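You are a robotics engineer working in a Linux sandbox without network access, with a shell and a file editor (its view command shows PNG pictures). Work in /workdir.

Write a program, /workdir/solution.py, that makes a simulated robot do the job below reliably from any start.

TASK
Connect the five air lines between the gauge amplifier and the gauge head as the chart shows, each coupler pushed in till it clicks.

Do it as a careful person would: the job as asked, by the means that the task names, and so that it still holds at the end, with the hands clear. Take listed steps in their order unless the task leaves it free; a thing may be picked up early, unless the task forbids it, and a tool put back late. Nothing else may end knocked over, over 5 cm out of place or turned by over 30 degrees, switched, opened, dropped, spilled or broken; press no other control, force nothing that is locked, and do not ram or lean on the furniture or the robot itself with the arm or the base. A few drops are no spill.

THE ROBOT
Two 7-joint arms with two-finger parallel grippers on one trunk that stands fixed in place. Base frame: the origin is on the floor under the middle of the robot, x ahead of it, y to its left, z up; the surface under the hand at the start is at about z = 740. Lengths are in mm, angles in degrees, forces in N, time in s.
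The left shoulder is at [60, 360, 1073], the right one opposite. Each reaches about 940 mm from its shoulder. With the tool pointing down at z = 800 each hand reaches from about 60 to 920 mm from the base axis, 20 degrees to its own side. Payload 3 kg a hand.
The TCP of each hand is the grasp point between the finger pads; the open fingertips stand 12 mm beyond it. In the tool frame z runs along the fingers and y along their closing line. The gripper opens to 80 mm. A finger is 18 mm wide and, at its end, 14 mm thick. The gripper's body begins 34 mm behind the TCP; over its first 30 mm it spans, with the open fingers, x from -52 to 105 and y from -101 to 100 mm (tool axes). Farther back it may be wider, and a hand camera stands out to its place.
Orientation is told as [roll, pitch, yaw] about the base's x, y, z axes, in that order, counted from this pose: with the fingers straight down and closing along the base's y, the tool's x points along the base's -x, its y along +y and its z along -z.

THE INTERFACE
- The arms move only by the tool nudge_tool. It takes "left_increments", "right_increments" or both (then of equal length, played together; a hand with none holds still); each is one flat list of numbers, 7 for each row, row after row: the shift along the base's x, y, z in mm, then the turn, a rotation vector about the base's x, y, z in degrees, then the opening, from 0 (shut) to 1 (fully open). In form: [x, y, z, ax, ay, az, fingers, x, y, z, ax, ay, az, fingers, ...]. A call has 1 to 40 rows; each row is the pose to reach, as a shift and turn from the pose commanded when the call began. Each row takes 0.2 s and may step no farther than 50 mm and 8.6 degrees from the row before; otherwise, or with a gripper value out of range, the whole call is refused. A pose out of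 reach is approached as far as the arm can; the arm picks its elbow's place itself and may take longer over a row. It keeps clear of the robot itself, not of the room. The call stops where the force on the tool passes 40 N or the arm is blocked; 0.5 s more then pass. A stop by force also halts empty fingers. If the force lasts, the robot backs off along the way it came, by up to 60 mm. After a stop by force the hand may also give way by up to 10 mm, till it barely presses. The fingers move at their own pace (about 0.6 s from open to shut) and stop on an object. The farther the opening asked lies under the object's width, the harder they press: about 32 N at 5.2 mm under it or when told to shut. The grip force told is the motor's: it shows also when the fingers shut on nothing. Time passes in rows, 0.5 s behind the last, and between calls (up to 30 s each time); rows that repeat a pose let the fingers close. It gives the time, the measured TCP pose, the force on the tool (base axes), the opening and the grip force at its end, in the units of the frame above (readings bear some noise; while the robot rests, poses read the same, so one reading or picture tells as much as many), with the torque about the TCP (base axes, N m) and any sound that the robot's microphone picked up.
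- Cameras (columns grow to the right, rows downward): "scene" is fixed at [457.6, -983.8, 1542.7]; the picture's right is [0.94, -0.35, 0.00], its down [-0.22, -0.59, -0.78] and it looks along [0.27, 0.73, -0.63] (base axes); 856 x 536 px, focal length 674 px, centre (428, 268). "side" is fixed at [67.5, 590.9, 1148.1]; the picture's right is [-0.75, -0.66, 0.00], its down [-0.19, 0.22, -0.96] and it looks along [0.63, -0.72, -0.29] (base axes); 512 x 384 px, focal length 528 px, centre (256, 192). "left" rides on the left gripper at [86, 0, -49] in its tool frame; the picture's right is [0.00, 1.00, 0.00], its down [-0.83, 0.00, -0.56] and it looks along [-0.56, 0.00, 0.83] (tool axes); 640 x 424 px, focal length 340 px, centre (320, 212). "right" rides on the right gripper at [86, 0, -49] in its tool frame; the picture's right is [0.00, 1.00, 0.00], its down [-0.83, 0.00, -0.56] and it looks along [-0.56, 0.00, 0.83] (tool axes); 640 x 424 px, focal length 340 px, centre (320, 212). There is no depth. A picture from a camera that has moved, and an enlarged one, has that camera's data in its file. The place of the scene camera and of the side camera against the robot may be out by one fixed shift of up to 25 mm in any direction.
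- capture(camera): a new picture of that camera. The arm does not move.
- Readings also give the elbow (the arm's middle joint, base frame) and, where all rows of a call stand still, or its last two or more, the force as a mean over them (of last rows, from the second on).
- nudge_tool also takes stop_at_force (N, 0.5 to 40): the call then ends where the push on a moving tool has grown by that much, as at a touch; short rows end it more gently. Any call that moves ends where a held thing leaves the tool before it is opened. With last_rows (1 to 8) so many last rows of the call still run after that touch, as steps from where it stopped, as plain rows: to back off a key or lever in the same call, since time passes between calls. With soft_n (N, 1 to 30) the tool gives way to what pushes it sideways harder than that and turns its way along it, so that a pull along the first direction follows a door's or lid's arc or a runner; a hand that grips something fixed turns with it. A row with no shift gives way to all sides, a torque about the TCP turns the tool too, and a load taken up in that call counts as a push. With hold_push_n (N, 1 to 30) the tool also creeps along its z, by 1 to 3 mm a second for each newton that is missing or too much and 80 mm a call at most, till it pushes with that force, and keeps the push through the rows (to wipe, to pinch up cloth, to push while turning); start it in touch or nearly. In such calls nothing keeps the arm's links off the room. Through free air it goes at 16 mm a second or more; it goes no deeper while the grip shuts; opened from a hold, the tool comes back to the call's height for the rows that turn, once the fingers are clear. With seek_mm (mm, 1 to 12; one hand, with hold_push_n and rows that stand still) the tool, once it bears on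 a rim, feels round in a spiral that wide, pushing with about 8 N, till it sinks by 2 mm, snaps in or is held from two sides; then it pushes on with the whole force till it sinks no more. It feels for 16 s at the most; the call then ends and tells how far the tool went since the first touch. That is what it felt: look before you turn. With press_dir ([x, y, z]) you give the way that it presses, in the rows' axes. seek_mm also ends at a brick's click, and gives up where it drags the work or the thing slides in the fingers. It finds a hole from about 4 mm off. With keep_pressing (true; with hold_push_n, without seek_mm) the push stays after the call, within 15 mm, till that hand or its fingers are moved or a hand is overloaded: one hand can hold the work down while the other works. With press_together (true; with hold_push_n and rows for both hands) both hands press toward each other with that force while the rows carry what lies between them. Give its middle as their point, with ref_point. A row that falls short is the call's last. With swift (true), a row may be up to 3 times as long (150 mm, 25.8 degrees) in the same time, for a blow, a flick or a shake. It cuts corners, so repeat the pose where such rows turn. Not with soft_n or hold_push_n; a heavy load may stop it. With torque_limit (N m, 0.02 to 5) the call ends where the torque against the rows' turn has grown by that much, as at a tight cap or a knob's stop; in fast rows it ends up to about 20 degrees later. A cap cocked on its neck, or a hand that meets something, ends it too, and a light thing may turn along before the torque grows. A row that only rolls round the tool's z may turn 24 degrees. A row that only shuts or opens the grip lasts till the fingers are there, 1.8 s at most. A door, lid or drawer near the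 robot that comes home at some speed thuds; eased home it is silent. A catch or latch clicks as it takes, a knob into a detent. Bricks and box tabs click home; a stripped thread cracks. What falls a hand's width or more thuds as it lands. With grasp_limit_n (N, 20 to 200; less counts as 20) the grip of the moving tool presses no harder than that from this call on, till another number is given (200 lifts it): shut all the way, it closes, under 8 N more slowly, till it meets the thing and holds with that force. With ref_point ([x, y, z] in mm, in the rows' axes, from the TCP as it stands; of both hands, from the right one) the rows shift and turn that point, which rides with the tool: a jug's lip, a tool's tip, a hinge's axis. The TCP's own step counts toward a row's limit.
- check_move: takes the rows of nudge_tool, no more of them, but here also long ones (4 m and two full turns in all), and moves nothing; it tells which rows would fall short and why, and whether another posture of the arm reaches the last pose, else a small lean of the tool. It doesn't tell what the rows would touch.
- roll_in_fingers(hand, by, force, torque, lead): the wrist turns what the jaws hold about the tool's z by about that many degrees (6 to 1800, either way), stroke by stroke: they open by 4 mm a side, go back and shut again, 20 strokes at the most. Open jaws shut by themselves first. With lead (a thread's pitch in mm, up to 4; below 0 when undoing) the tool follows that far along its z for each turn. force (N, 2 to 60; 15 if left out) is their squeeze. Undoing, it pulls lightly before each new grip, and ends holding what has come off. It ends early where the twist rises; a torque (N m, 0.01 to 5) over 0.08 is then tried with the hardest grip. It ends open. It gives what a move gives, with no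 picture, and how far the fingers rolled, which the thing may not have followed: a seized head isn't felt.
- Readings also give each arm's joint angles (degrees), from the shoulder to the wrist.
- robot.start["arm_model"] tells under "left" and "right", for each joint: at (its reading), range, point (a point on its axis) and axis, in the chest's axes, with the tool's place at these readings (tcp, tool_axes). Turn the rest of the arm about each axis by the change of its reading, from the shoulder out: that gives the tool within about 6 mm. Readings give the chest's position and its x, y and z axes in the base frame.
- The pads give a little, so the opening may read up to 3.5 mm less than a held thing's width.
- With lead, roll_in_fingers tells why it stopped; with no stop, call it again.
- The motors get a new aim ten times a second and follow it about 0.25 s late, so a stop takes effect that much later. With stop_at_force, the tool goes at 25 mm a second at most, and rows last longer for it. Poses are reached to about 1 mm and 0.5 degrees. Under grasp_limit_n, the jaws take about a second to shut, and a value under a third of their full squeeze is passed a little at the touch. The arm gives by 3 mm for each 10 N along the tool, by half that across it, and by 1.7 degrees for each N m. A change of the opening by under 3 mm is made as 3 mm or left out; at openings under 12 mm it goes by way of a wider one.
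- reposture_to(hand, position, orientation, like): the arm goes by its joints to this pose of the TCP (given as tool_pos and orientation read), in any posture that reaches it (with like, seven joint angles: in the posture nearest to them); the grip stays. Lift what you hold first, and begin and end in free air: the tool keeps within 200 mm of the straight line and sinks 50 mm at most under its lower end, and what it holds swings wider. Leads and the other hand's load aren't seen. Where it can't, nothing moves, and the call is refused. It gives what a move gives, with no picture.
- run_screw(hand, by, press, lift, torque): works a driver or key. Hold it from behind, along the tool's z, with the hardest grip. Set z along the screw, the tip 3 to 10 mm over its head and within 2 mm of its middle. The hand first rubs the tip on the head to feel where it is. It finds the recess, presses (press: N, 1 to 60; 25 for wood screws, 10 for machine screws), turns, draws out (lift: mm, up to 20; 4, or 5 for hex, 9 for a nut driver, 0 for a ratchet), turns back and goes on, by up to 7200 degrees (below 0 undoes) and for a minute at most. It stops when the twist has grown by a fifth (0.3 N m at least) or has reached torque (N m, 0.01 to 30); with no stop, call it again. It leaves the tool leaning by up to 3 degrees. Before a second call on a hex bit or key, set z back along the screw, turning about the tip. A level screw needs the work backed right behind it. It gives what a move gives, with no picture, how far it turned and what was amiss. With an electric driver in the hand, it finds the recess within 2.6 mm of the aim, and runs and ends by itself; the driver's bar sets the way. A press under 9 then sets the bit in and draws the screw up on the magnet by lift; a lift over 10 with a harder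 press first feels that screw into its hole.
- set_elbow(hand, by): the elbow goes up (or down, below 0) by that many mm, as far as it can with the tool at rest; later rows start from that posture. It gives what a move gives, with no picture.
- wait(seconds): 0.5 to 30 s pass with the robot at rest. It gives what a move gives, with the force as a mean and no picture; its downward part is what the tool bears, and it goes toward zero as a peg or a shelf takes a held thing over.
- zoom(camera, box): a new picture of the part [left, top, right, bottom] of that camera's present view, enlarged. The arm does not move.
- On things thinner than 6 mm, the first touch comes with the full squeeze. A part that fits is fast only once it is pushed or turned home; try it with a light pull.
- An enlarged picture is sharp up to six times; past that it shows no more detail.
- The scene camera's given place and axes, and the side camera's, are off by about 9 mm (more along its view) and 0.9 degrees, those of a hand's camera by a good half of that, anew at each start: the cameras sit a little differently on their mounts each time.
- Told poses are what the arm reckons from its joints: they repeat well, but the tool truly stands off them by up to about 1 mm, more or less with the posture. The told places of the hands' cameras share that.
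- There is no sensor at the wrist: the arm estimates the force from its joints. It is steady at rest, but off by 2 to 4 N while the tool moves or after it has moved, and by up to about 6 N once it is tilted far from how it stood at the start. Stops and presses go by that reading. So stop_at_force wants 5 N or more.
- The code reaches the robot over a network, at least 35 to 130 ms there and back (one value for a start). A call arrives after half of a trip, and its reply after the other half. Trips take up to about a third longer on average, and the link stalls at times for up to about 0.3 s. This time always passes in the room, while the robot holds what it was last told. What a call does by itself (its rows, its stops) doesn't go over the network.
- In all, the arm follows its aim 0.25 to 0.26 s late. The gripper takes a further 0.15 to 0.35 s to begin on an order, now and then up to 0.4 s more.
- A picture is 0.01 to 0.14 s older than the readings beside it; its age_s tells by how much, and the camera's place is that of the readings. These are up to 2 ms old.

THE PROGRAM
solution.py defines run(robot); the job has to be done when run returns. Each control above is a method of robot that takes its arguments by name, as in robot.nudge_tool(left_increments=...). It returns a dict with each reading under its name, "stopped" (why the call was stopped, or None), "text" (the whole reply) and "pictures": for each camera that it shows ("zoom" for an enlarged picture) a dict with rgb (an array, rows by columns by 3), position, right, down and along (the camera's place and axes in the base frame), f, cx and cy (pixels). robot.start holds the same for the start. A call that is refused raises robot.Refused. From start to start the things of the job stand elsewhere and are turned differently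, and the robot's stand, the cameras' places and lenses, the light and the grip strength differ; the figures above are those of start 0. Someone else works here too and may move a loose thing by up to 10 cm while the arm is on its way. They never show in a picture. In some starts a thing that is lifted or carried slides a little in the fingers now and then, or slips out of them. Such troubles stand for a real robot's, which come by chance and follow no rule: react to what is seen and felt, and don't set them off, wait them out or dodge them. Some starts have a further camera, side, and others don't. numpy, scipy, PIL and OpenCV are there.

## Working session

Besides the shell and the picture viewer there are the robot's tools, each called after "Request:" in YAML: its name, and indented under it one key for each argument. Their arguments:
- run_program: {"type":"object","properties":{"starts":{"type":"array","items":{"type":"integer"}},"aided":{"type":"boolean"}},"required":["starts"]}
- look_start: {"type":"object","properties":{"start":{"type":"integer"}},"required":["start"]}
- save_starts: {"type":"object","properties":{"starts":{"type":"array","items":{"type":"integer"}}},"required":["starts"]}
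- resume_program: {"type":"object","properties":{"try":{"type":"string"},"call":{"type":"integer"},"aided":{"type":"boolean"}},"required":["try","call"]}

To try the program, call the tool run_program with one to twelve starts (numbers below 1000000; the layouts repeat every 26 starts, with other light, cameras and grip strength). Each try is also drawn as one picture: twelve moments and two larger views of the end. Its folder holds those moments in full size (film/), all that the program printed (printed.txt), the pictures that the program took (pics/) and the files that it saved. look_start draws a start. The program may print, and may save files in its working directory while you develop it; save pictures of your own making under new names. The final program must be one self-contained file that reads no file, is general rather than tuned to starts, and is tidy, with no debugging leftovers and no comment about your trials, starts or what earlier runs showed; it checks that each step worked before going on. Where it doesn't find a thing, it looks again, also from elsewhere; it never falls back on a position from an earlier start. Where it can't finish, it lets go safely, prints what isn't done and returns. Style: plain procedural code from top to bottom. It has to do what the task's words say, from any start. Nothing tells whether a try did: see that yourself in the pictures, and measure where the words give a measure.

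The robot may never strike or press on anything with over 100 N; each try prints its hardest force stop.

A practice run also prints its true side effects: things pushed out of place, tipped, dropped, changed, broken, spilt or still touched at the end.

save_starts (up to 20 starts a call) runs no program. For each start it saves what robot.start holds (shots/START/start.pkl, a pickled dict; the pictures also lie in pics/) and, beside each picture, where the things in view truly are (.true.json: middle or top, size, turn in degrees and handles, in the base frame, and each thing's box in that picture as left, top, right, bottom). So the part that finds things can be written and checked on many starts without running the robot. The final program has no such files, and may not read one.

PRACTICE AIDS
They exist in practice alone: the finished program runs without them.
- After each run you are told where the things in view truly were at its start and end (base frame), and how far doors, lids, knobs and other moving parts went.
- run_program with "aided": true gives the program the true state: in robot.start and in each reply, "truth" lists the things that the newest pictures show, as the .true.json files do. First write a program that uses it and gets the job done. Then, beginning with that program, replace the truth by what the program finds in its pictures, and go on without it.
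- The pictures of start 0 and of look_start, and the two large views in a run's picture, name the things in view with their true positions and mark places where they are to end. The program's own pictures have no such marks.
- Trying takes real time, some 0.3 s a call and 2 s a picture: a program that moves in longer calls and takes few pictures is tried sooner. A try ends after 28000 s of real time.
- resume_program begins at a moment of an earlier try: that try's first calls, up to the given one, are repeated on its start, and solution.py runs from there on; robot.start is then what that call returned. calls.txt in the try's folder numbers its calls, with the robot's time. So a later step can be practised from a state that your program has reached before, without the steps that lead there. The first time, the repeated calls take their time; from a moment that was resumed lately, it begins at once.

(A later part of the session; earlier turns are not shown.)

```bash
cd /workdir && cat src/p5_survey.py src/p6_grasp.py
```

```text
# ---------------------------------------------------------------- getting to know the bench

def find_boxes(job):
    """Rough poses of both boxes, by name; looks from further places till both are seen."""
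    found = {}
    for ahead, aside, height in ((570, 185, 1010), (570, 330, 1030), (480, 185, 1060), (640, 200, 1040)):
        move_hands(job, {hand: [(np.array([ahead, aside * SIDE[hand], height]), tool_axes(pitch=-12))]
                         for hand in HANDS})
        rows = [box for hand in HANDS for box in find_port_rows(look(job, hand))]
        found.update({box.name: box for box in sorted(rows, key=lambda box: box.score)})
        if len(found) == 2:
            return found
    raise Unfinished("the amplifier and the gauge head were not both found")


def side_of(job, name):
    """The hand on whose side of the pair a box stands."""
    return "left" if job.boxes[name].face[1] == max(box.face[1] for box in job.boxes.values()) else "right"


def other_hand(hand):
    return HANDS[hand == "left"]


def measure_box(job, name):
    """Looks at a box's rings from four sides, which also tells how that camera sits on its mount."""
    hand, box, mount = side_of(job, name), job.boxes[name], job.mount[side_of(job, name)]
    sightings, miss = [], np.inf
    for pitch, yaw in ((-22, 0), (-12, 32), (-12, -32), (0, 0)):
        move_hands(job, {hand: [viewpoint(box.face, tool_axes(0, pitch, box.yaw + yaw), 210)],
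                         other_hand(hand): [parking(other_hand(hand))]}, rest=2)
        view = make_view(look(job, hand).picture, mount)
        if not sightings:
            box = next((row for row in find_port_rows(view) if row.name == name), box)
        sightings += measure_rings(view, box, 10)
        if sightings:
            box, mount, miss = fit_box(box, sightings, mount, job.fingertips[hand])
    move(job, hand, lookout(hand))
    if len(sightings) < 10 or miss > 0.5:
        return False
    portrait = changed(make_view(view.picture, mount), box=box)
    job.boxes[name], job.mount[hand] = changed(box, portrait=portrait), mount
    return True


def measure_boxes(job):
    for attempt in range(3):
        pictures = []
        for ahead, aside in ((585, 260), (545, 320), (505, 380)):
            move_hands(job, {hand: [(np.array([ahead + 15 * attempt, aside * SIDE[hand], 1020]), tool_axes(pitch=32))]
                             for hand in HANDS})
            pictures.append({hand: look(job, hand).picture for hand in HANDS})
        job.fingertips = {hand: find_fingertips([pair[hand] for pair in pictures]) for hand in HANDS}
        job.boxes = find_boxes(job)
        if all(measure_box(job, name) for name in job.boxes):
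            return
    raise Unfinished("the ports could not be measured")


def find_chart(job):
    for hand, ahead, aside, height, pitch, yaw in (
            ("right", 640, 400, 1080, -27, 15), ("right", 680, 520, 1080, -30, -5), ("right", 600, 300, 1120, -32, 10),
            ("left", 640, 400, 1080, -27, 15), ("left", 620, 150, 1120, -32, -10), ("right", 620, 150, 1120, -32, -10)):
        move(job, hand, (np.array([ahead, aside * SIDE[hand], height]), tool_axes(0, pitch, yaw * SIDE[hand])))
        chart = read_chart(look(job, hand), job.boxes)
        move(job, hand, lookout(hand))
        if chart:
            return chart
    raise Unfinished("the chart could not be read")


def seated_coupler(job, colour, name, depth=SEATED):
    """A coupler as it sits in its port, with its middle that far before the box's face."""
    box = job.boxes[name]
    port = port_place(box, job.chart.ports[colour][name])
    return Record(colour=colour, centre=port - depth * heading(box.yaw), axes=frame(box.yaw))


def fixtures(job):
    """Blocks for what hides the table: the boxes and the couplers that are plugged in."""
    seats = [seated_coupler(job, *end) for end in job.plugged]
    return ([block for box in job.boxes.values() for block in blocks_of(box)]
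            + [(seat.centre, seat.axes, [-26, -9, -6], [12, 9, 6]) for seat in seats])


def shows_in_port(job, views, colour, name):
    """Whether a sleeve of the colour shows before its port."""
    seat = seated_coupler(job, colour, name)
    sleeves = np.array([[(along, aside + shift, 5) for along in (-14, -10, -6, -2) for aside in (-3, 0, 3)]
                        for shift in range(-8, 9, 2)])
    return any(sample(view, view.shares[colour], seat.centre + sleeves @ seat.axes.T).mean(1).max() > 0.35
               for view in views)


def look_over(job, ahead, outward):
    """Pictures of the bench from both hands; brings the boxes' poses up to date."""
    job.opening = {hand: 20 for hand in HANDS}
    move_hands(job, {hand: [rise(job, hand, 920), lookout(hand, ahead, outward)] for hand in HANDS}, rest=2)
    for hand in HANDS:
        unwind(job, hand)
    views = {hand: look(job, hand) for hand in HANDS}
    for name, box in job.boxes.items():
        now = follow_box(views[side_of(job, name)], box)
        if now and (np.linalg.norm(now.face - box.face) > 6 or abs(now.yaw - box.yaw) > 2.5):
            job.boxes[name] = now
    return [find_colours(view, fixtures(job)) for view in views.values()]


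def survey(job):
    """Finds the plugged couplers, the loose ones and the hoses; looks from further places till all ten are clear."""
    views, found = [], []
    for ahead, outward in ((0, 0), (-70, -110), (70, 120), (110, -120)):
        views += look_over(job, ahead, outward)
        job.plugged = [end for end in job.entered if shows_in_port(job, views, *end)]
        counts = Counter(2 * list(COLOURS)) - Counter(colour for colour, _ in job.plugged)
        found += [one for view in views[-2:] for colour in counts for one in find_couplers(view, colour)]
        seats = [seated_coupler(job, *end) for end in job.plugged]
        job.couplers = distinct([one for one in found if all(apart(one, seat) for seat in seats
                                                             if seat.colour == one.colour)], counts)
        if len(job.plugged) + sum(one.likeness > 0.5 for one in job.couplers) == 10:
            break
    hoses = [find_hoses(view) for view in views[:2]]
    job.hoses = {colour: np.concatenate([own[colour][own[colour][:, 1] * SIDE[hand] > -20]
                                         for hand, own in zip(HANDS, hoses)]) for colour in COLOURS}
    return views


# ---------------------------------------------------------------- taking hold

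@lru_cache
def hand_points(opening):
    """Points on the fingers, the gripper's body and its camera, in the tool's axes."""
    def lattice(xs, ys, zs):
        return [(x, sign * y, z) for x, y, z, sign in product(xs, ys, zs, (-1, 1))]

    pad = opening / 2
    return np.array(lattice((-9, 0, 9), (pad, pad + 7, pad + 14), (12,)) + lattice((-10, 10), (pad + 17,), (0,))
                    + lattice((-11, 11), (pad + 23,), (-20,)) + lattice((-20, 20), np.arange(10, 101, 10), (-34,))
                    + lattice((-32, 32), (30, 65, 100), (-50, -100)) + lattice((-52,), (20,), (-55,))
                    + lattice((70, 88, 105), (6, 18), (-36,)), float)


def hand_clearance(pose, opening, blocks):
    return clearance(pose[0] + hand_points(opening) @ pose[1].T, blocks)


def solid_blocks(job):
    return [block for box in job.boxes.values() for block in blocks_of(box)] + [job.chart.block]


def coupler_blocks(job, taken):
    """Blocks for all couplers but the one that is being taken."""
    couplers = job.couplers + [seated_coupler(job, *end) for end in job.plugged]
    return [(one.centre, one.axes, [-24, -6, -8], [23, 6, 5]) for one in couplers
            if one.colour != taken.colour or np.linalg.norm(one.centre - taken.centre) > 25]


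def proper_grip(coupler, pitch, roll=0):
    """The hand's pose that has a coupler's sleeve deep between the pads."""
    rolled = coupler.axes @ turn([roll, 0, 0])
    return coupler.centre + rolled @ [SLEEVE_GRIP, 0, GRIP_HEIGHT], rolled @ tool_axes(pitch=pitch)


def handles_of(coupler, hose):
    """Where a line's end can be gripped, with the openings that suit each place and its drawback."""
    handles = [Record(part=part, place=coupler.centre + along * coupler.axes[:, 0], axes=coupler.axes @ frame(skew),
                      openings=openings, drawback=drawback)
               for part, along, skew, openings, drawback in COUPLER_HANDLES]
    distances = np.linalg.norm(hose - coupler.centre, axis=1)
    last = coupler.centre - 20 * coupler.axes[:, 0]
    for distance in range(42, 260, 14):
        ring = hose[(abs(distances - distance) < 1.5) & ((hose - coupler.centre) @ coupler.axes[:, 0] < 0)]
        if len(ring):
            nearest = ring[np.argmin(np.linalg.norm(ring - last, axis=1))]
            near = hose[np.linalg.norm(hose - nearest, axis=1) < 12]
            if len(near) > 10 and np.linalg.norm(nearest - last) < 60:
                way = np.linalg.eigh(np.cov(near.T))[1][:, -1]
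                yaw, last = bearing(way * (way @ (last - nearest))), near.mean(0)
                handles += [Record(part="hose", place=last - UP, axes=frame(yaw + skew), openings=(16 + abs(skew) // 4,),
                                   drawback=50 + distance / 4 + abs(skew) / 3) for skew in (0, 35, -35)]
    return sorted(handles, key=lambda handle: handle.drawback)


def plan_grasp(job, coupler, hoses, hands, posture=None, flips=(0, 1)):
    """The best grip on a line's end that keeps the hand off everything else, or None.

    A grip is direct if it lets the coupler be taken to its port, where the hand is to stand in the posture given.
    """
    solids, others = solid_blocks(job), coupler_blocks(job, coupler)
    foreign = np.concatenate([points for colour, points in hoses.items() if colour != coupler.colour])
    pitches = (0, -8, 12, 20) + ((posture.pitch,) if posture else ())
    best = None
    for handle in handles_of(coupler, hoses[coupler.colour]):
        if best and best.cost <= handle.drawback:
            break
        along, aside, _ = abs((foreign - handle.place) @ handle.axes).T
        across = np.sum((along < 12) & (aside < 6)) > 3 and handle.place[2] < LYING_HEIGHT + 2
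        for opening, roll, pitch, flip, hand in product(handle.openings, (0, 6, -6, 11, -11, 16, -16, 21, -21),
                                                        pitches, flips, hands):
            beside = np.sum((along < 12) & (aside < opening / 2 + 16)) > 3
            rolled = handle.axes @ turn([roll, 0, 0])
            tool = rolled @ tool_axes(0, pitch, 180 * flip)
            points = hand_points(opening) @ tool.T
            lowest = TABLE + (4.6 if beside else 0.8)
            height = max(GRIP_HEIGHT, (lowest - handle.place[2] - points[:, 2].min()) / rolled[2, 2])
            direct = bool(posture) and hand == posture.hand and handle.part != "hose" and pitch <= 0 and not flip
            cost = (handle.drawback + 50 * across + abs(roll) + 2 * (height - GRIP_HEIGHT) + 8 * flip
                    + (6 * (pitch != posture.pitch) if direct else 30 + abs(pitch) / 8)
                    + 3 * (opening != handle.openings[0]) + 5 * (hand != hands[0]))
            if height > (11.4 if handle.part == "hose" else 13.5) or (best and best.cost <= cost):
                continue
            tcp = handle.place + height * rolled[:, 2]
            if in_reach(hand, tcp, tool) and clearance(tcp + points, solids) > 4 and clearance(tcp + points, others) > 3:
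                best = Record(hand=hand, pose=(tcp, tool), opening=opening, handle=handle, flip=flip, direct=direct,
                              coupler=changed(coupler, axes=rolled), cost=cost)
    return best


def look_down(job, grasp):
    """A picture from straight above the place that the hand is to grip."""
    hand, axes = grasp.hand, tool_axes(0, 22, tool_yaw(grasp.pose[1]))
    above = (grasp.handle.place + grasp.coupler.centre) / 2 * [1, 1, 0] + (TABLE + 250) * UP - axes @ CAMERA_PLACE
    while not in_reach(hand, above, axes) and np.linalg.norm(above - lookout(hand)[0]) > 30:
        above = above + 20 * unit(lookout(hand)[0] - above)
    job.opening[hand] = grasp.opening
    move_hands(job, {hand: [rise(job, hand, 900), (above, axes)], other_hand(hand): [parking(other_hand(hand))]}, rest=2)
    return find_colours(look(job, hand), fixtures(job))


def pick_up(job, coupler, grasp, posture=None):
    """Grips a line's end. Returns the grasp, with the coupler as it was seen last, or None."""
    hand, flips = grasp.hand, [grasp.flip]
    views = [look_down(job, grasp)]
    near = [one for one in find_couplers(views[0], coupler.colour) if np.linalg.norm(one.centre - coupler.centre) < 25]
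    if near:
        coupler = fit_coupler(max(near, key=lambda one: one.likeness), views, [2, 2, 0.5, 1, 6])
    elif grasp.handle.part != "hose":
        return None
    hoses = find_hoses(views[0])
    grasp = plan_grasp(job, coupler, hoses, [hand], posture, flips)
    if not grasp:
        return None
    job.opening[hand] = grasp.opening
    tcp, tool = grasp.pose
    if not move(job, hand, (tcp + 110 * UP, tool), (tcp + 35 * UP, tool), rest=2):
        return None
    if grasp.handle.part != "hose":
        views.append(find_colours(look(job, hand), fixtures(job)))
        coupler = fit_coupler(coupler, views, [1.5, 1.5, 3, 4, 3])
        if coupler_likeness(views[1], coupler.colour, coupler.centre[None], coupler.axes[None])[0] < 0.1:
            return None
        grasp = plan_grasp(job, coupler, hoses, [hand], posture, flips)
        if not grasp:
            return None
        job.opening[hand] = grasp.opening
        tcp, tool = grasp.pose
    move(job, hand, (tcp + 22 * UP, tool))
    move(job, hand, (tcp, tool), step=4, stop_at_force=10)
    width = set_opening(job, hand, 0) if hand_pose(job, hand)[0][2] < tcp[2] + 4 else 0
    if not (1.2 < width < 6 if grasp.handle.part == "hose" else 5 < width < 22):
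        let_go(job, hand, grasp.opening)
        return None
    return changed(grasp, pose=hand_pose(job, hand), width=width)


def holding(job, grasp):
    return job.reading[grasp.hand + "_width"] > 0.45 * grasp.width


def carried(grasp, thing, centre, axes):
    """The hand's pose that brings a thing, as it lay when the hand stood at the grasp's pose, to a new pose."""
    swing = axes @ thing.axes.T
    return centre + swing @ (grasp.pose[0] - thing.centre), swing @ grasp.pose[1]


def levelled(coupler):
    return changed(coupler, axes=frame(bearing(coupler.axes[:, 0])))


def held_coupler(job, grasp):
    """The coupler where it is now if it has not slid in the fingers."""
    place, axes = hand_pose(job, grasp.hand)
    swing = axes @ grasp.pose[1].T
    return changed(grasp.coupler, centre=place + swing @ (grasp.coupler.centre - grasp.pose[0]),
                   axes=swing @ grasp.coupler.axes)


def let_go(job, hand, opening):
    set_opening(job, hand, opening)
    place, axes = hand_pose(job, hand)
    move(job, hand, (place + 30 * UP, axes), step=15, rest=0)


def anchor_of(job, coupler):
    """Where the other end of a coupler's line is, and whether it is plugged in."""
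    for colour, name in job.plugged:
        if colour == coupler.colour:
            return seated_coupler(job, colour, name, 90).centre, True
    others = [one.centre for one in job.couplers if one.colour == coupler.colour]
    other = max(others, key=lambda centre: np.linalg.norm(centre - coupler.centre), default=coupler.centre)
    if np.linalg.norm(other - coupler.centre) < 30:
        other = coupler.centre - LINE_SPAN * coupler.axes[:, 0]
    return other, False


def free_spot(job, grasp, posture):
    """An open place on the table to which the held end can be brought, to be taken anew in a posture."""
    coupler, here = grasp.coupler, held_coupler(job, grasp).centre
    anchor, fast = anchor_of(job, coupler)
    clutter = [points for colour, points in job.hoses.items() if colour != coupler.colour]
    clutter = cKDTree(np.concatenate(clutter + [[block[0] + along * block[1][:, 0] for along in (-20, 0, 25)]
                                                for block in coupler_blocks(job, coupler)] + [[np.zeros(3)]]))
    solids, spots = solid_blocks(job), []
    for x, y in product(np.arange(475, 720, 12), np.arange(-540, 541, 15)):
        centre = np.array([x, y, LYING_HEIGHT])
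        span = np.linalg.norm(centre - anchor)
        yaw = np.clip(abs(bearing(centre - anchor)), 70, 100) * np.sign(y - anchor[1])
        if span < (460 if fast else LINE_SPAN + 150):
            room = clutter.query(centre + np.outer((-20, -10, 10), heading(yaw)))[0].min()
            cost = (np.linalg.norm(centre - here) / 4 + 5 * max(42 - room, 0) + 3 * max(500 - x, 0) / 4
                    + abs(span - (435 if fast else LINE_SPAN - 10)) / 3 + max(span - LINE_SPAN, 0))
            spots.append((cost, Record(centre=centre, axes=frame(yaw))))
    for _, spot in sorted(spots, key=lambda entry: entry[0]):
        now, then = carried(grasp, levelled(coupler), spot.centre, spot.axes), proper_grip(spot, posture.pitch)
        if (abs(tool_yaw(now[1]) - tool_yaw(grasp.pose[1])) < 150 and in_reach(grasp.hand, *now)
                and in_reach(posture.hand, *then) and hand_clearance(now, 26, solids) > 10
                and hand_clearance(then, 26, solids) > 15):
            return now
    return None


def trailing_spot(grasp):
    """The hand's pose that pulls a hose away from the boxes, with its coupler trailing behind."""
    tcp, tool = grasp.pose
    tcp = tcp - 40 * grasp.handle.axes[:, 0]
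    return tcp - np.clip(tcp[0] - 470, 0, 90) * heading(0), tool


def lay_down(job, grasp, posture):
    """Puts the held end down in the open or, if its hose is caught, back where it was, and lets go of it."""
    hand = grasp.hand
    spot = trailing_spot(grasp) if grasp.handle.part == "hose" else free_spot(job, grasp, posture)
    height = 15 if grasp.handle.part == "hose" else 30
    for tcp, tool in (spot or grasp.pose, grasp.pose):
        place, axes = hand_pose(job, hand)
        lifted = place + max(tcp[2] + height - place[2], 0) * UP + 10 * unit((tcp - place) * [1, 1, 0] + 0.01)
        if move(job, hand, (lifted, axes), (tcp + height * UP, tool), step=20, stop_at_force=GENTLE):
            break
        if not holding(job, grasp):
            break
    place, axes = hand_pose(job, hand)
    if holding(job, grasp):
        move(job, hand, (place + (tcp[2] + 1 - place[2]) * UP, axes), step=5, stop_at_force=10)
    let_go(job, hand, grasp.opening)
```

```bash
cd /workdir && cat src/p7_plug.py src/p8_main.py
```

```text
# ---------------------------------------------------------------- plugging in

def plugging_posture(job, coupler, name):
    """The hand for a port, its pitch, its roll about the port's axis and how far it can twist from there."""
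    seat, own = seated_coupler(job, coupler.colour, name, SEATED - 2), side_of(job, name)
    solids, others = solid_blocks(job), coupler_blocks(job, coupler)

    def fits(posture):
        for roll in posture.roll + posture.twist * np.array([-1, 0, 1]):
            tcp, tool = proper_grip(seat, posture.pitch, roll)
            points = tcp + hand_points(16) @ tool.T
            if not (in_reach(posture.hand, tcp, tool) and points[:, 2].min() > TABLE + 12
                    and clearance(points, solids) > 2.5 and clearance(points, others) > 5):
                return False
        return True

    postures = [Record(hand=hand, pitch=pitch, roll=roll, twist=twist) for hand, pitch, roll, twist
                in product(HANDS, (-8, -15, -21), range(-21, 22, 3), (12, 9, 6, 3))]
    postures.sort(key=lambda one: 20 * (one.hand != own) + (one.pitch + 8) ** 2 / 16 + abs(one.roll) - 4 * one.twist)
    return next(filter(fits, postures), None)


def check_grip(job, grasp, view, posture):
    """The grasp as an enlarged picture shows it now, and whether it is fit for plugging in."""
    width = job.reading[grasp.hand + "_width"]
    if not 12.3 < width < 14.8:
        return grasp, False
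    place, axes = hand_pose(job, grasp.hand)
    guess = held_coupler(job, grasp)
    ahead = unit(guess.axes[:, 0] - (guess.axes[:, 0] @ axes[:, 1]) * axes[:, 1])
    guess = changed(guess, centre=guess.centre - ((guess.centre - place) @ axes[:, 1]) * axes[:, 1],
                    axes=np.stack([ahead, axes[:, 1], np.cross(ahead, axes[:, 1])], 1))
    closer = look_closer(job, grasp.hand, view, guess.centre - 8 * ahead, 16)
    coupler = fit_coupler(guess, [closer], [1.5, 0.7, 2.5, 5, 0.5], in_hand=True)
    along, _, below = (place - coupler.centre) @ coupler.axes
    pitch = -np.degrees(np.arcsin(coupler.axes[:, 0] @ axes[:, 2]))
    fit = -16.5 < along < -8 and 1 < below < 9.5 and -9 < pitch - posture.pitch < 6
    return changed(grasp, coupler=coupler, pose=(place, axes), width=width), fit


def regrip(job, grasp, box, posture):
    """Rests the held coupler on a box's top, loosens the fingers and takes it properly."""
    hand = grasp.hand
    for back, aside in product((42, 26), np.array([0, 40, 80]) * SIDE[hand]):
        centre = box.face + frame(box.yaw) @ [back, aside, BOX_HEIGHT - PORT_HEIGHT + LYING_HEIGHT - TABLE]
        resting = changed(grasp.coupler, centre=centre, axes=frame(box.yaw))
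        tcp, tool = carried(grasp, grasp.coupler, centre + UP, resting.axes)
        proper = proper_grip(changed(resting, centre=centre + 0.5 * UP), posture.pitch)
        if in_reach(hand, tcp, tool) and in_reach(hand, *proper):
            break
    if not move(job, hand, (tcp + 10 * UP, tool), step=20, stop_at_force=GENTLE) or not holding(job, grasp):
        return grasp
    move(job, hand, (tcp, tool), step=3, stop_at_force=8)
    set_opening(job, hand, 20)
    move(job, hand, proper, step=3, stop_at_force=10)
    set_opening(job, hand, 0)
    return changed(grasp, coupler=resting, pose=hand_pose(job, hand))


def sight_port(job, view, colour, name):
    """Brings the box's pose up to date from a picture taken over the port. False if it doesn't show."""
    box, index = follow_box(view, job.boxes[name]), job.chart.ports[colour][name]
    if not box:
        return False
    nearest = sorted(range(5), key=lambda other: abs(other - index))[:3]
    for _, other, pixel in measure_rings(view, box, 5, nearest)[:1]:
        ray, port = np.append(pixel - view.middle, view.focal) @ view.axes, port_place(box, other)
        box = changed(box, face=box.face + view.eye + ray * (port[2] - view.eye[2]) / ray[2] - port)
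    job.boxes[name] = box
    return True


def depth_of(job, grasp, name):
    """How far the held coupler's middle is from being seated."""
    seat = seated_coupler(job, grasp.coupler.colour, name)
    return (seat.centre - held_coupler(job, grasp).centre) @ seat.axes[:, 0]


def enter_port(job, grasp, name, posture):
    """Feeds the nipple into the port, trying around the aim where it meets the rim."""
    hand, seat = grasp.hand, seated_coupler(job, grasp.coupler.colour, name)

    def pose(*offset):
        return carried(grasp, grasp.coupler, seat.centre + seat.axes @ offset, seat.axes @ turn([posture.roll, 0, 0]))

    path = [pose(-26, 0, 30), pose(-20, 0, 0)]
    for aside, up in ((0, 0), (0, 3), (0, -3), (3.5, 0), (-3.5, 0)):
        move(job, hand, *path, pose(-18, aside, up), step=20, rest=2)
        if not holding(job, grasp):
            return False
        free = hand_force(job, hand)
        for short in (10.5, 7.5, 4.5):
            move(job, hand, pose(-short, aside, up), step=3)
            if (free - hand_force(job, hand)) @ seat.axes[:, 0] > 9:
                break
        if depth_of(job, grasp, name) < 10.5:
            return True
        path = [pose(-18, aside, up)]
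    move(job, hand, pose(-24, 0, 0), step=6)
    return False


def push_home(job, grasp, name, posture):
    """Presses the coupler in, turning it a little to and fro, till it clicks, and lets go of it.

    The push grows while the coupler sticks and eases where the box gives way.
    """
    hand, ahead, end = grasp.hand, heading(job.boxes[name].yaw), (grasp.coupler.colour, name)
    rows = [np.r_[0, 0, 0, part * posture.twist * ahead] for part in (0.5, 1, 0.5, 0, -0.5, -1, -0.5, 0, 0)]
    push, depth, snaps = 9.0, depth_of(job, grasp, name), job.snaps
    for _ in range(25):
        clicked = job.snaps > snaps
        offset = held_coupler(job, grasp).centre - hand_pose(job, hand)[0]
        done = play(job, {hand: rows}, hold_push_n=push, press_dir=ahead.tolist(),
                    ref_point=(offset - (offset @ ahead) * ahead).tolist())
        before, depth = depth, depth_of(job, grasp, name)
        if clicked or depth < (-0.5 if job.snaps > snaps else -7) or not done or not holding(job, grasp):
            break
        if before - depth < 0.5:
            push = min(push + 1.5, 25)
        elif before - depth > 0.8 and depth < 0.5:
            push = max(push - 1.5, 6)
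    job.entered[end] = job.snaps > snaps
    let_go(job, hand, 24)


def plug_in(job, grasp, name, posture):
    """Carries the held coupler to its port and pushes it home. False if it could not be entered."""
    hand, colour = grasp.hand, grasp.coupler.colour
    for aside in np.array([-24, -24, 24, -24]) * SIDE[side_of(job, name)]:
        place, axes = hand_pose(job, hand)
        seat = seated_coupler(job, colour, name)
        clear = place + 25 * UP - 5 * held_coupler(job, grasp).axes[:, 0], axes
        over = carried(grasp, grasp.coupler, seat.centre + seat.axes @ [-26, aside, 105], seat.axes)
        if not (holding(job, grasp) and move(job, hand, clear, over, step=20, rest=2, stop_at_force=GENTLE)):
            return False
        view = look(job, hand)
        if holding(job, grasp) and sight_port(job, view, colour, name):
            grasp, fit = check_grip(job, grasp, view, posture)
            if not fit:
                grasp = regrip(job, grasp, job.boxes[name], posture)
            elif enter_port(job, grasp, name, posture):
                push_home(job, grasp, name, posture)
                return True
    return False


def press_again(job, colour, name):
    """Grips a coupler that sits in its port but has not clicked, and pushes it home."""
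    job.tries[colour, name] += 1
    posture = plugging_posture(job, seated_coupler(job, colour, name), name)
    if not posture:
        return
    hand = posture.hand
    job.opening[hand] = 24
    tcp, tool = proper_grip(seated_coupler(job, colour, name), posture.pitch)
    move_hands(job, {hand: [(tcp + 105 * UP, tool)], other_hand(hand): [parking(other_hand(hand))]}, rest=2)
    if not sight_port(job, look(job, hand), colour, name):
        return
    coupler = seated_coupler(job, colour, name, SEATED + 3)
    tcp, tool = proper_grip(coupler, posture.pitch, posture.roll)
    reached = move(job, hand, (tcp - 30 * tool[:, 2], tool), (tcp, tool), step=8, stop_at_force=10)
    width = set_opening(job, hand, 0) if reached else 0
    if width > 12:
        push_home(job, Record(hand=hand, coupler=coupler, width=width, pose=hand_pose(job, hand)), name, posture)
    else:
        let_go(job, hand, 24)


# ---------------------------------------------------------------- the job

class Unfinished(Exception):
    """The job cannot go on."""


def stands_on_hose(box):
    return box.face[2] + abs(box.slope) * 2 * PORT_PITCH > TABLE + PORT_HEIGHT + 2.3


def push_box(job, name, face, yaw):
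    """Slides a box backward to a pose, with the open fingers high on its face."""
    hand, box = side_of(job, name), job.boxes[name]

    def pose(face, yaw, back, up=0):
        level = face * [1, 1, 0] + (TABLE + 57 + up) * UP
        return level + frame(yaw) @ [back - 5, 40 * SIDE[hand], 0], tool_axes(0, -20, yaw)

    job.opening[hand] = 80
    move_hands(job, {hand: [pose(box.face, box.yaw, -25, 100)], other_hand(hand): [parking(other_hand(hand))]})
    if move(job, hand, pose(box.face, box.yaw, -25, 40), pose(box.face, box.yaw, -12), step=15):
        move(job, hand, pose(face, yaw, 0), step=3, rest=2)
        job.boxes[name] = changed(box, face=face, yaw=yaw)
    move(job, hand, pose(face, yaw, -25), pose(face, yaw, -40, 100), step=25)


def haul_out(job, box):
    """Pulls a short way toward the robot on the line whose hose runs under a box from its outer side."""
    hand = side_of(job, box.name)
    corner = box.face + SIDE[hand] * BOX_WIDTH / 2 * heading(box.yaw + 90)
    trails = [(clearance(one.centre - np.outer(np.arange(25, 260, 10), one.axes[:, 0]), blocks_of(box)), one)
              for one in job.couplers if (one.centre - corner) @ (corner - box.face) > 0]
    gap, coupler = min(trails, key=lambda trail: trail[0], default=(np.inf, None))
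    grasp = gap < 25 and plan_grasp(job, coupler, job.hoses, [hand], flips=[1])
    grasp = grasp and pick_up(job, coupler, grasp)
    if not grasp:
        return
    level = levelled(grasp.coupler)
    span, end = np.linalg.norm((level.centre - corner)[:2]), box.yaw + SIDE[hand] * 165
    swing = [(span - 10, yaw) for yaw in np.linspace(bearing(level.centre - corner), end, 9)[1:]]
    pull = [(distance, end) for distance in np.arange(span + 5, span + 70, 15)]
    move(job, hand, (grasp.pose[0] + 25 * UP - 8 * level.axes[:, 0], grasp.pose[1]), step=10)
    strained = 0
    for distance, yaw in swing + pull:
        move(job, hand, carried(grasp, level, corner + distance * heading(yaw) + 8 * UP, frame(yaw)), step=6, rest=2)
        strained += np.linalg.norm(hand_force(job, hand)) > 8
        if strained == 3 or not holding(job, grasp):
            break
    lay_down(job, grasp, Record(hand=hand, pitch=-8))


def free_lines(job):
    """Gets each box off the hose that it stands on: slides it back a little and, if need be, pulls on the hose.

    The pull draws the box forward again, so that it stays near its place.
    """
    for name, home in list(job.boxes.items()):
        for back, swing, haul in ((18, 0, False), (27, 6, False)) + ((0, 0, True), (27, 6, False)) * 3:
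            if not stands_on_hose(job.boxes[name]):
                break
            if haul:
                survey(job)
                haul_out(job, job.boxes[name])
                look_over(job, 0, 0)
            else:
                push_box(job, name, home.face + back * heading(home.yaw), home.yaw - swing * SIDE[side_of(job, name)])
            job.opening = {hand: 80 for hand in HANDS}
            measure_box(job, name)


def hemmed_in(job, coupler):
    """Whether a coupler lies so near to a box that the hand can't take it squarely."""
    return hand_clearance(proper_grip(coupler, -8), 26, solid_blocks(job)) < 8


def plan_rake(job, coupler, hand):
    """The pose in which the shut fingers stand between a box and the hose that leads to a coupler, or None."""
    solids, others = solid_blocks(job), coupler_blocks(job, coupler)
    box = min(job.boxes.values(), key=lambda box: clearance(coupler.centre[None], blocks_of(box)))
    tool = tool_axes(0, -15, box.yaw)
    for handle in handles_of(coupler, job.hoses[coupler.colour]):
        tcp = handle.place * [1, 1, 0] + 13 * heading(box.yaw) + (TABLE + 14.8) * UP
        points = tcp + hand_points(0) @ tool.T
        if (handle.part == "hose" and np.linalg.norm(tcp - coupler.centre) < 130 and in_reach(hand, tcp, tool)
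                and abs(handle.axes[:, 0] @ heading(box.yaw)) < 0.5
                and clearance(points, solids) > 3 and clearance(points, others) > 3):
            return tcp, tool
    return None


def rake_out(job, hand, tcp, tool):
    """Sweeps a hose that lies too near to a box to be gripped toward the robot."""
    job.opening[hand] = 0
    swept = tcp + 85 * unit(tool[:, 0] * [1, 1, 0])
    move_hands(job, {hand: [(tcp + 150 * UP, tool)], other_hand(hand): [parking(other_hand(hand))]})
    if move(job, hand, (tcp + 70 * UP, tool)):
        move(job, hand, (tcp, tool), step=5, stop_at_force=10)
        move(job, hand, (swept, tool), step=5, stop_at_force=GENTLE)
    let_go(job, hand, 4)


def next_end(job):
    """The loose coupler that is best taken next and the box that it is to go to, or None.

    A line that is begun is finished first; then the space before the boxes is cleared, the nearest line first.
    """
    ends = []
    for colour in COLOURS:
        names = sorted((name for name in job.boxes if (colour, name) not in job.plugged),
                       key=lambda name: job.boxes[name].face[1])
        loose = sorted((one for one in job.couplers if one.colour == colour), key=lambda one: one.centre[1])
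        begun = len(names) == 1
        if len(loose) < len(names):
            names = [names[int(one.axes[1, 0] > 0)] for one in loose]
        for coupler, name in zip(loose, names):
            nearness = max(one.centre[0] for one in loose) + 0.1 * coupler.centre[0]
            urgency = 1000 * begun + 500 * hemmed_in(job, coupler) + nearness - 500 * max(job.tries[colour, name] - 2, 0)
            if job.tries[colour, name] < 8:
                ends.append((urgency, coupler, name))
    return max(ends, key=lambda end: end[0])[1:] if ends else None


def work_on(job, coupler, name):
    """Plugs a coupler in, or else moves it to where it can be taken better."""
    job.tries[coupler.colour, name] += 1
    posture = plugging_posture(job, coupler, name)
    grasp = posture and plan_grasp(job, coupler, job.hoses, [posture.hand, other_hand(posture.hand)], posture)
    if posture and hemmed_in(job, coupler) and not (grasp and grasp.cost < 90):
        if rake := plan_rake(job, coupler, posture.hand):
            return rake_out(job, posture.hand, *rake)
    grasp = grasp and pick_up(job, coupler, grasp, posture)
    if grasp and not (grasp.direct and plug_in(job, grasp, name, posture)):
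        lay_down(job, grasp, posture)


def connect_lines(job):
    while True:
        survey(job)
        unclicked = [end for end in job.plugged if not job.entered[end] and job.tries[end] < 10]
        if unclicked:
            press_again(job, *unclicked[0])
        elif end := next_end(job):
            work_on(job, *end)
        else:
            return


def clear_hands(job):
    """Sets down whatever a hand still holds and takes both hands up and away."""
    for hand in HANDS:
        if job.opening[hand] == 0:
            place, axes = hand_pose(job, hand)
            move(job, hand, (place + (LYING_HEIGHT + 8 - place[2]) * UP, axes), step=5, stop_at_force=10)
            let_go(job, hand, 26)
    move_hands(job, {hand: [rise(job, hand, 920), lookout(hand)] for hand in HANDS})


def run(robot):
    job = Record(robot=robot, reading=robot.start, opening={hand: 80 for hand in HANDS}, snaps=0,
                 mount={hand: np.zeros(6) for hand in HANDS}, entered={}, plugged=[], tries=Counter())
    try:
        measure_boxes(job)
        job.chart = find_chart(job)
        free_lines(job)
        connect_lines(job)
    except (Unfinished, robot.Refused) as trouble:
        print("Stopped early:", trouble)
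    clear_hands(job)
    for colour, name in product(COLOURS, BOX_BLOCKS):
        if (colour, name) not in job.plugged or not job.entered[colour, name]:
            print(f"Not done: the {colour} line is not connected to the {name}.")
```

```bash
cd /workdir && cat dev/trace.py; cat dev/e1.sh dev/lg.sh dev/env.py dev/ed.py dev/p1.py; ls runs | tail -30; ls runs/025_start59 | head -50
```

```text
# ======== development tracing (not part of the final program)
import sys,pickle as _pk, time as _time
np.set_printoptions(precision=1,suppress=True,linewidth=250)
_S=Record(n=0,truth=None,job=None,log=open('log.txt','w'),t0=_time.time())
def _log(*a):
    print('%6.1f'%_S.job.reading['time'] if _S.job else '',*a,file=_S.log,flush=True)
def _keep(name,**kw):
    _S.n+=1; _pk.dump(dict(truth=_S.truth,read={k:v for k,v in _S.job.reading.items() if k not in('pictures','arm_model')},**kw),open('%03d_%s.pkl'%(_S.n,name),'wb')); return _S.n
class _Robot:
    def __init__(s,r): s.r=r; s.start=r.start; s.Refused=r.Refused; s.calls=0
    def __getattr__(s,k):
        def f(**kw):
            L=getattr(s.r,k)(**kw); s.calls+=1
            if L.get('truth') and k=='capture': _S.truth=L['truth']
            if L.get('stopped'): _log('   STOP call',s.calls,str(L['stopped'])[:100],[(np.array(L[h+'_tool_pos']),np.array(L[h+'_contact_force'])) for h in HANDS if h+'_increments' in kw])
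            for l in L['text'].split('\n'):
                if 'heard' in l or 'short' in l: _log('   TEXT',l[:160])
            return L
        return f
def _err(c):
    T=[t for t in _S.truth or [] if t['name']==c.colour+' coupler']
    if not T: return ''
    t=min(T,key=lambda t:np.linalg.norm(c.centre-t['centre']))
    return 'err %s yaw %.0f tilt %.0f/%.0f'%((c.centre-t['centre'])@c.axes,(bearing(c.axes[:,0])-t['yaw'])%180-90,np.degrees(np.arcsin(c.axes[2,0])),t['tilt']-90)
def _slim(v): return Record(picture=v.picture,eye=v.eye,axes=v.axes,focal=v.focal,middle=v.middle,rgb=v.rgb)
def _wrap(name,after):
    f=globals()[name]
    def g(*a,**k):
        if a and hasattr(a[0],'robot'): _S.job=a[0]
        r=f(*a,**k); after(r,*a,**k); return r
    globals()[name]=g
def _g(g): return g and '%s %s rpy %s z %.1f open %d cost %.0f %s'%(g.hand,g.handle.part,Rotation.from_matrix(g.pose[1]@np.diag([-1,1,-1])).as_euler('xyz',degrees=True).round(),g.pose[0][2],g.opening,g.cost,'direct' if g.direct else '')
def _state(job): return {k:v for k,v in vars(job).items() if k not in('robot','reading')}
_wrap('measure_box',lambda r,job,n:_log('box',n,r,job.boxes[n].face,'%.1f %.1f'%(job.boxes[n].yaw,job.boxes[n].slope*176)))
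_wrap('find_chart',lambda r,job:_log('chart',[(c[0],*p.values()) for c,p in r.ports.items()]))
_wrap('survey',lambda r,job,*a,**k:_log('SURVEY #%d call %d'%(_keep('survey',views=[_slim(v) for v in r],job=_state(job)),job.robot.calls),len(job.plugged),'in;',*['%s(%d,%d,%d|%.1f)'%(c.colour[0],*c.centre[:2],bearing(c.axes[:,0]),c.likeness) for c in sorted(job.couplers,key=lambda c:c.colour)]))
_wrap('fit_coupler',lambda r,c,views,spread,in_hand=False:_log('  fit #%d'%_keep('hand' if in_hand else 'fit%d'%len(views),guess=c,views=[_slim(v) for v in views],result=r),'hand' if in_hand else len(views),r.colour,r.centre,'d',(r.centre-c.centre)@c.axes,'c %.2f'%r.contrast,_err(r)))
_wrap('plan_grasp',lambda r,*a,**k:_log('  plan',_g(r)))
_wrap('pick_up',lambda r,job,c,*a,**k:_log(' pick',c.colour,r and 'width %.1f z %.1f'%(r.width,r.pose[0][2])))
_wrap('sight_port',lambda r,job,v,c,n:_log('  port #%d'%_keep('port',views=[_slim(v)],job=_state(job),end=(c,n)),c,n,r,job.boxes[n].face))
_wrap('check_grip',lambda r,job,g,v,p:_log('  grip',r[1],job.reading[g.hand+'_width'],(r[0].pose[0]-r[0].coupler.centre)@r[0].coupler.axes,'%.1f/%d'%(-np.degrees(np.arcsin(r[0].coupler.axes[:,0]@r[0].pose[1][:,2])),p.pitch)))
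_wrap('regrip',lambda r,job,g,b,p:_log('  REGRIP',job.reading[g.hand+'_width'],hand_pose(job,g.hand)[0]))
_wrap('push_box',lambda r,job,n,f,y:_log(' PUSHED',n,f))
_wrap('press_again',lambda r,job,c,n:_log(' AGAIN',c,n,job.entered[c,n]))
_wrap('depth_of',lambda r,job,g,n:_log('   depth %.1f'%r,hand_force(job,g.hand)@frame(job.boxes[n].yaw),job.reading[g.hand+'_width']))
_wrap('plug_in',lambda r,job,g,n,p:_log(' PLUG',g.coupler.colour,n,r,job.entered.get((g.coupler.colour,n))))
_wrap('plugging_posture',lambda r,job,c,n:_log(' posture',c.colour,n,r and list(vars(r).values())))
_wrap('lay_down',lambda r,job,g,h:_log(' LAID',g.coupler.colour,hand_pose(job,g.hand)[0]))
_wrap('rake_out',lambda r,job,h,p,a:_log(' RAKED',h,p))
_wrap('haul_out',lambda r,job,b:_log(' HAULED'))
_wrap('holding',lambda r,job,g:(not r or abs(hand_force(job,g.hand)).max()>8 and sys._getframe(2).f_code.co_name!='push_home') and _log('   hold',r,hand_pose(job,g.hand)[0],hand_force(job,g.hand),job.reading[g.hand+'_width']))
_wrap('measure_boxes',lambda r,job:setattr(_S,'home',dict(job.boxes)))
_next=next_end
def next_end(job): return _next(job) if job.reading['time']<1400 else None
_run=run
def run(robot):
    try: _run(_Robot(robot))
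    finally:
        j=_S.job; print('plugged',len(j.plugged),'clicked',sum(j.entered.values()),'tries',{k[0][0]+k[1][0]:v for k,v in j.tries.items() if v>1},'moved',[(n[0],round(float(np.linalg.norm((b.face+80*heading(b.yaw)-_S.home[n].face-80*heading(_S.home[n].yaw))[:2]))),round(float(b.yaw-_S.home[n].yaw))) for n,b in j.boxes.items() if hasattr(_S,'home')],'real %.0f'%(_time.time()-_S.t0))
#!/bin/bash
# e1.sh RUN colourletter from to : log with only that colour's couplers in the surveys
W=400 /workdir/dev/lg.sh $1 $3 $4 | grep -v "grip True\| port " | python3 -c "
import sys,re
for l in sys.stdin:
    l=l.rstrip()
    if 'SURVEY' in l: l=l.split(';')[0].replace('SURVEY ','S').replace(' call',' c')+' '+' '.join(re.findall(r'[$2]\([^)]*\)',l))
    print(l.replace('F changed by as much as was asked; the commanded','F').replace('stopped in ','')[:150])"
#!/bin/bash
# lg.sh RUN [from] [to]
awk -v a=${2:-0} -v b=${3:-99999} '$1>=a && $1<=b' /workdir/runs/$1/log.txt | grep -v "fit #\|depth\|posture\|TEXT heard: snap" | awk '/ plan /{p=$0;next} / pick /{if(p)print p;p=""} /SURVEY/{if(p)print p;p=""} {print}' | sed 's/array//g; s/(the readings are from.*\[(/ [(/; s/the force on the tool/F/; s/  */ /g; s/|[0-9.]*)/)/g; s/gauge head/head/; s/amplifier/amp/' | cut -c1-${W:-200}
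import sys,pickle,glob,os,time
sys.path.insert(0,'/workdir/dev')
for f in sorted(glob.glob('/workdir/src/p*.py')): exec(compile(open(f).read(),f,'exec'))
from tile import tile
np.set_printoptions(precision=1,suppress=True,linewidth=220)
def ld(f):
    d=pickle.load(open(f,'rb')); h='left' if os.path.basename(f).lstrip('0123456789_')[0]=='l' else 'right'
    d['view']=make_view(d['pic'],d['mount'][h] if 'mount' in d else np.zeros(6)); return d
S19=[0,2,4,5,7,13,15,18,19,25]

def edit(f,*pairs):
    s=open('/workdir/src/'+f).read()
    for a,b in pairs:
        assert a in s,(f,a)
        s=s.replace(a,b)
    open('/workdir/src/'+f,'w').write(s)
def between(f,a,b,new):
    s=open('/workdir/src/'+f).read(); i=s.index(a); j=s.index(b,i) if b else len(s)
    open('/workdir/src/'+f,'w').write(s[:i]+new+s[j:])
from env import *
ims=[];N=[]
for a in sys.argv[1:]:
    r,n=a.split('/'); d=pickle.load(open(glob.glob('/workdir/runs/%s/%03d_*.pkl'%(r,int(n)))[0],'rb'))
    for v in d['views'][-2:]: ims.append(cv2.resize(v.rgb[...,::-1],(640,424))); N.append(a[4:])
tile(ims,2,'/workdir/dev/v/s1.png',N)
019_start5
019_start7
020_start23
021_start23
022_start0
022_start1
022_start15
022_start23
023_start26
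023_start30
023_start31
023_start33
023_start39
023_start41
023_start45
023_start51
024_start0
024_start13
024_start4
024_start7
025_start52
025_start53
025_start54
025_start56
025_start57
025_start59
025_start65
025_start67
025_start71
025_start77
001_survey.pkl
002_fit1.pkl
003_fit2.pkl
004_survey.pkl
005_survey.pkl
006_survey.pkl
007_survey.pkl
008_fit1.pkl
009_fit2.pkl
010_port.pkl
011_hand.pkl
012_port.pkl
013_hand.pkl
014_survey.pkl
015_fit1.pkl
016_fit2.pkl
017_port.pkl
018_hand.pkl
019_survey.pkl
020_survey.pkl
021_fit1.pkl
022_fit2.pkl
023_port.pkl
024_hand.pkl
025_survey.pkl
026_survey.pkl
027_fit1.pkl
028_survey.pkl
029_fit1.pkl
030_fit2.pkl
031_port.pkl
032_hand.pkl
033_survey.pkl
034_fit1.pkl
035_fit2.pkl
036_port.pkl
037_hand.pkl
038_survey.pkl
039_fit1.pkl
040_fit2.pkl
041_port.pkl
042_hand.pkl
043_port.pkl
044_port.pkl
045_port.pkl
046_survey.pkl
047_fit1.pkl
048_fit2.pkl
049_survey.pkl
050_survey.pkl
```

```bash
cd /workdir && dev/e1.sh 025_start57 b 50 600 | head -120
```

```text
 52.5 PUSHED amp [797.2 80.7 772.6]
 65.4 box amp True [799.3 82. 768.9] 0.5 0.3
 68.4 S#1 c 49 0 in b(704,-186,-112) b(835,353,67)
 68.4 plan None
 72.0 S#2 c 52 0 in b(704,-186,-112) b(833,353,75)
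 72.0 plan None
 75.7 S#3 c 55 0 in b(704,-186,-112) b(834,354,75)
 75.7 plan None
 79.4 S#4 c 58 0 in b(704,-186,-112) b(834,354,75)
 88.7 STOP call 64 row 7 (left hand): F p [(([721.5, 129.9, 758.9]), ([ 0.9, -1.6, 1.4]))]
 87.3 plan left sleeve rpy [-11. -5. 90.] z 758.5 open 26 cost 21 direct
 92.6 pick yellow width 13.6 z 759.0
 99.7 grip False 13.6 [-8.7 -0.2 10.7] -4.6/-8
 113.4 REGRIP 13.8 [828.4 162.5 815.8]
 148.2 PLUG yellow amp True True
 151.6 S#11 c 92 1 in b(703,-186,-105) b(834,354,75)
 159.3 plan right hex rpy [ 0. 19. -93.] z 755.7 open 26 cost 52
 164.5 pick yellow width 15.8 z 755.1
 173.7 LAID yellow [ 678.8 -360.2 784. ]
 177.9 S#14 c 106 1 in b(687,-186,-105) b(834,352,75)
 186.3 plan right sleeve rpy [ 0. -10. -102.] z 755.3 open 26 cost 0 direct
 191.7 pick yellow width 13.6 z 755.8
 235.7 PLUG yellow head True True
 238.9 S#19 c 133 2 in b(687,-184,-105) b(833,352,75)
 246.2 plan left sleeve rpy [ 0. -7. 72.] z 754.0 open 26 cost 0 direct
 251.4 pick blue width 13.6 z 754.2
 295.0 PLUG blue amp True True
 298.3 S#24 c 161 3 in b(667,-177,-112)
 306.9 plan left sleeve rpy [ 11. -2. -112.] z 758.1 open 26 cost 49
 312.1 pick blue width 13.6 z 758.0
 324.2 LAID blue [ 535.3 -212.9 788.2]
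 328.5 S#27 c 175 3 in b(536,-231,-127)
 336.2 plan left sleeve rpy [ 0. -14. 82.] z 754.6 open 26 cost 1 direct
 341.5 pick white width 13.8 z 754.9
 380.6 PLUG white amp True True
 384.2 S#32 c 200 4 in b(536,-231,-127)
 392.3 plan right sleeve rpy [ 0. -5. -107.] z 754.9 open 26 cost 0 direct
 397.6 pick white width 13.6 z 754.8
 432.9 PLUG white head True True
 436.2 S#37 c 224 5 in b(509,-216,-127)
 444.0 plan left sleeve rpy [ -0. -14. 85.] z 758.4 open 26 cost 8 direct
 449.3 pick green width 13.6 z 758.5
 458.1 grip False 13.4 [-11.4 -0.2 10.6] -12.3/-15
 470.9 REGRIP 13.8 [829.9 82.6 815.7]
 502.4 PLUG green amp True True
 505.8 S#44 c 257 6 in b(514,-213,-135)
 513.9 plan right sleeve rpy [ -0. -7. -95.] z 754.4 open 26 cost 0 direct
 519.2 pick green width 13.8 z 753.7
 550.9 PLUG green head True True
 554.0 S#49 c 281 7 in b(511,-212,-142)
 562.4 plan left sleeve rpy [ -0. -1. -139.] z 754.1 open 26 cost 30
 567.7 pick blue width 14.0 z 753.7
 575.7 LAID blue [ 549.4 -213.6 784.1]
 575.7 TEXT right hand out of reach, approached as far as the arm can: row 4 (row 4: the arm would meet the other arm; short by 10.0 mm and 0.0 degree
 578.8 TEXT right hand out of reach, approached as far as the arm can: row 2 (row 2: the arm would meet the other arm; short by 32.0 mm and 0.0 degree
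 591.3 S#52 c 305 7 in b(545,-231,-112)
```

```bash
cd /workdir && dev/e1.sh 025_start52 b 300 900 | head -90
```

```text
 308.6 STOP call 162 row 7 (right hand): F [(([ 548.5, -333.9, 758.6]), ([-0.1, 0.6, 0.6]))]
 313.7 LAID blue [ 548.7 -333.9 788.9]
 317.9 S#22 c 167 3 in b(539,-354,-127)
 326.2 plan right sleeve rpy [ -0. 12. -129.] z 755.0 open 26 cost 32
 331.6 pick blue width 13.8 z 755.2
 340.1 LAID blue [ 548.5 -302.9 784.6]
 344.5 S#25 c 181 3 in b(524,-327,-142)
 351.0 plan right sleeve rpy [-0. -1. 42.] z 754.7 open 26 cost 38
 356.2 pick blue width 13.8 z 754.4
 364.1 LAID blue [ 549.2 -289.5 784.8]
 368.2 S#28 c 195 3 in b(524,-315,-142)
 374.7 plan right sleeve rpy [-0. -0. 41.] z 754.6 open 21 cost 41
 379.9 pick blue width 13.8 z 755.1
 388.1 LAID blue [ 549.7 -273.8 784.8]
 394.0 S#31 c 210 3 in b(523,-307,-149)
 402.0 plan right sleeve rpy [ 0. -12. 88.] z 754.6 open 26 cost 0 direct
 407.2 pick white width 13.8 z 755.1
 455.9 PLUG white amp True True
 459.3 S#36 c 238 4 in b(523,-308,-149)
 467.1 plan right sleeve rpy [ -0. -5. -95.] z 754.5 open 26 cost 0 direct
 472.4 pick white width 13.8 z 754.7
 504.6 PLUG white head True True
 507.9 S#41 c 262 5 in b(523,-307,-149)
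 515.4 plan right sleeve rpy [ 0. -6. -86.] z 754.3 open 26 cost 0 direct
 520.6 pick green width 13.8 z 754.2
 557.1 PLUG green head True True
 560.2 S#46 c 288 6 in b(523,-308,-149)
 567.5 plan right sleeve rpy [ 0. -6. 81.] z 754.1 open 26 cost 0 direct
 572.8 pick green width 13.8 z 754.6
 593.1 STOP call 303 row 3 (right hand): F passed its limit at 45 N [(([780.3, -60.3, 773.8]), ([-1.5, 0.5, 1.7]))]
 597.1 PLUG green amp True False
 600.6 S#51 c 308 7 in b(523,-307,-149)
 620.2 AGAIN green amp True
 623.7 S#53 c 319 7 in b(523,-308,-149)
 629.7 plan right sleeve rpy [-0. 0. 33.] z 755.0 open 26 cost 38
 634.9 pick blue width 13.8 z 755.5
 642.9 LAID blue [ 560.4 -332.8 785.4]
 646.7 S#56 c 333 7 in b(552,-351,-112)
 654.3 plan left sleeve rpy [-0. -7. 88.] z 754.0 open 26 cost 0 direct
 659.5 pick red width 13.8 z 754.6
 697.3 PLUG red amp True True
 700.9 S#61 c 358 8 in b(552,-352,-112)
 709.2 plan right sleeve rpy [ 0. -6. -109.] z 754.4 open 26 cost 0 direct
 714.3 pick red width 13.8 z 754.4
 748.0 PLUG red head True True
 751.2 S#66 c 382 9 in b(552,-352,-120)
 759.8 plan right sleeve rpy [ 0. -6. -116.] z 754.3 open 26 cost 0 direct
 765.0 pick blue width 13.8 z 754.5
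 802.5 PLUG blue head True True
 805.5 S#71 c 408 10 in 
```

```bash
cd /workdir && python3 dev/p1.py 025_start52/22 025_start52/31 025_start52/56 && dev/e1.sh 025_start52 b 60 320 | head -60
```

```text
 65.9 box amp True [794.6 -27.1 770.9] 10.8 0.8
 75.9 PUSHED amp [803.1 -27.7 771.4]
 89.0 box amp True [804.7 -13.7 767.3] 6.4 1.0
 92.0 S#1 c 62 0 in b(689,63,97) b(731,-494,-82)
 100.1 plan left sleeve rpy [ -0. -19. 74.] z 755.1 open 26 cost 2 direct
 105.3 pick yellow width 13.8 z 755.5
 140.3 PLUG yellow amp True True
 143.9 S#6 c 86 1 in b(689,63,97) b(732,-494,-82)
 150.8 plan right sleeve rpy [ 0. 3. 28.] z 757.2 open 26 cost 38
 156.0 pick yellow width 14.0 z 757.3
 169.7 LAID yellow [ 632.6 -439. 784. ]
 173.5 S#9 c 100 1 in b(689,63,97) b(731,-494,-82)
 182.2 plan right sleeve rpy [ 0. -5. -113.] z 754.2 open 26 cost 0 direct
 187.4 pick yellow width 13.8 z 754.1
 231.2 PLUG yellow head True True
 234.4 S#14 c 127 2 in b(689,63,97) b(733,-494,-82)
 242.5 plan left sleeve rpy [-6. -6. 95.] z 756.4 open 26 cost 12 direct
 248.1 pick blue width 13.8 z 756.4
 282.5 PLUG blue amp True True
 286.0 S#19 c 153 3 in b(728,-432,-90)
 293.4 plan right sleeve rpy [ 6. 19. -85.] z 757.8 open 26 cost 45
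 298.7 pick blue width 13.8 z 758.4
 308.6 STOP call 162 row 7 (right hand): F [(([ 548.5, -333.9, 758.6]), ([-0.1, 0.6, 0.6]))]
 313.7 LAID blue [ 548.7 -333.9 788.9]
 317.9 S#22 c 167 3 in b(539,-354,-127)
```

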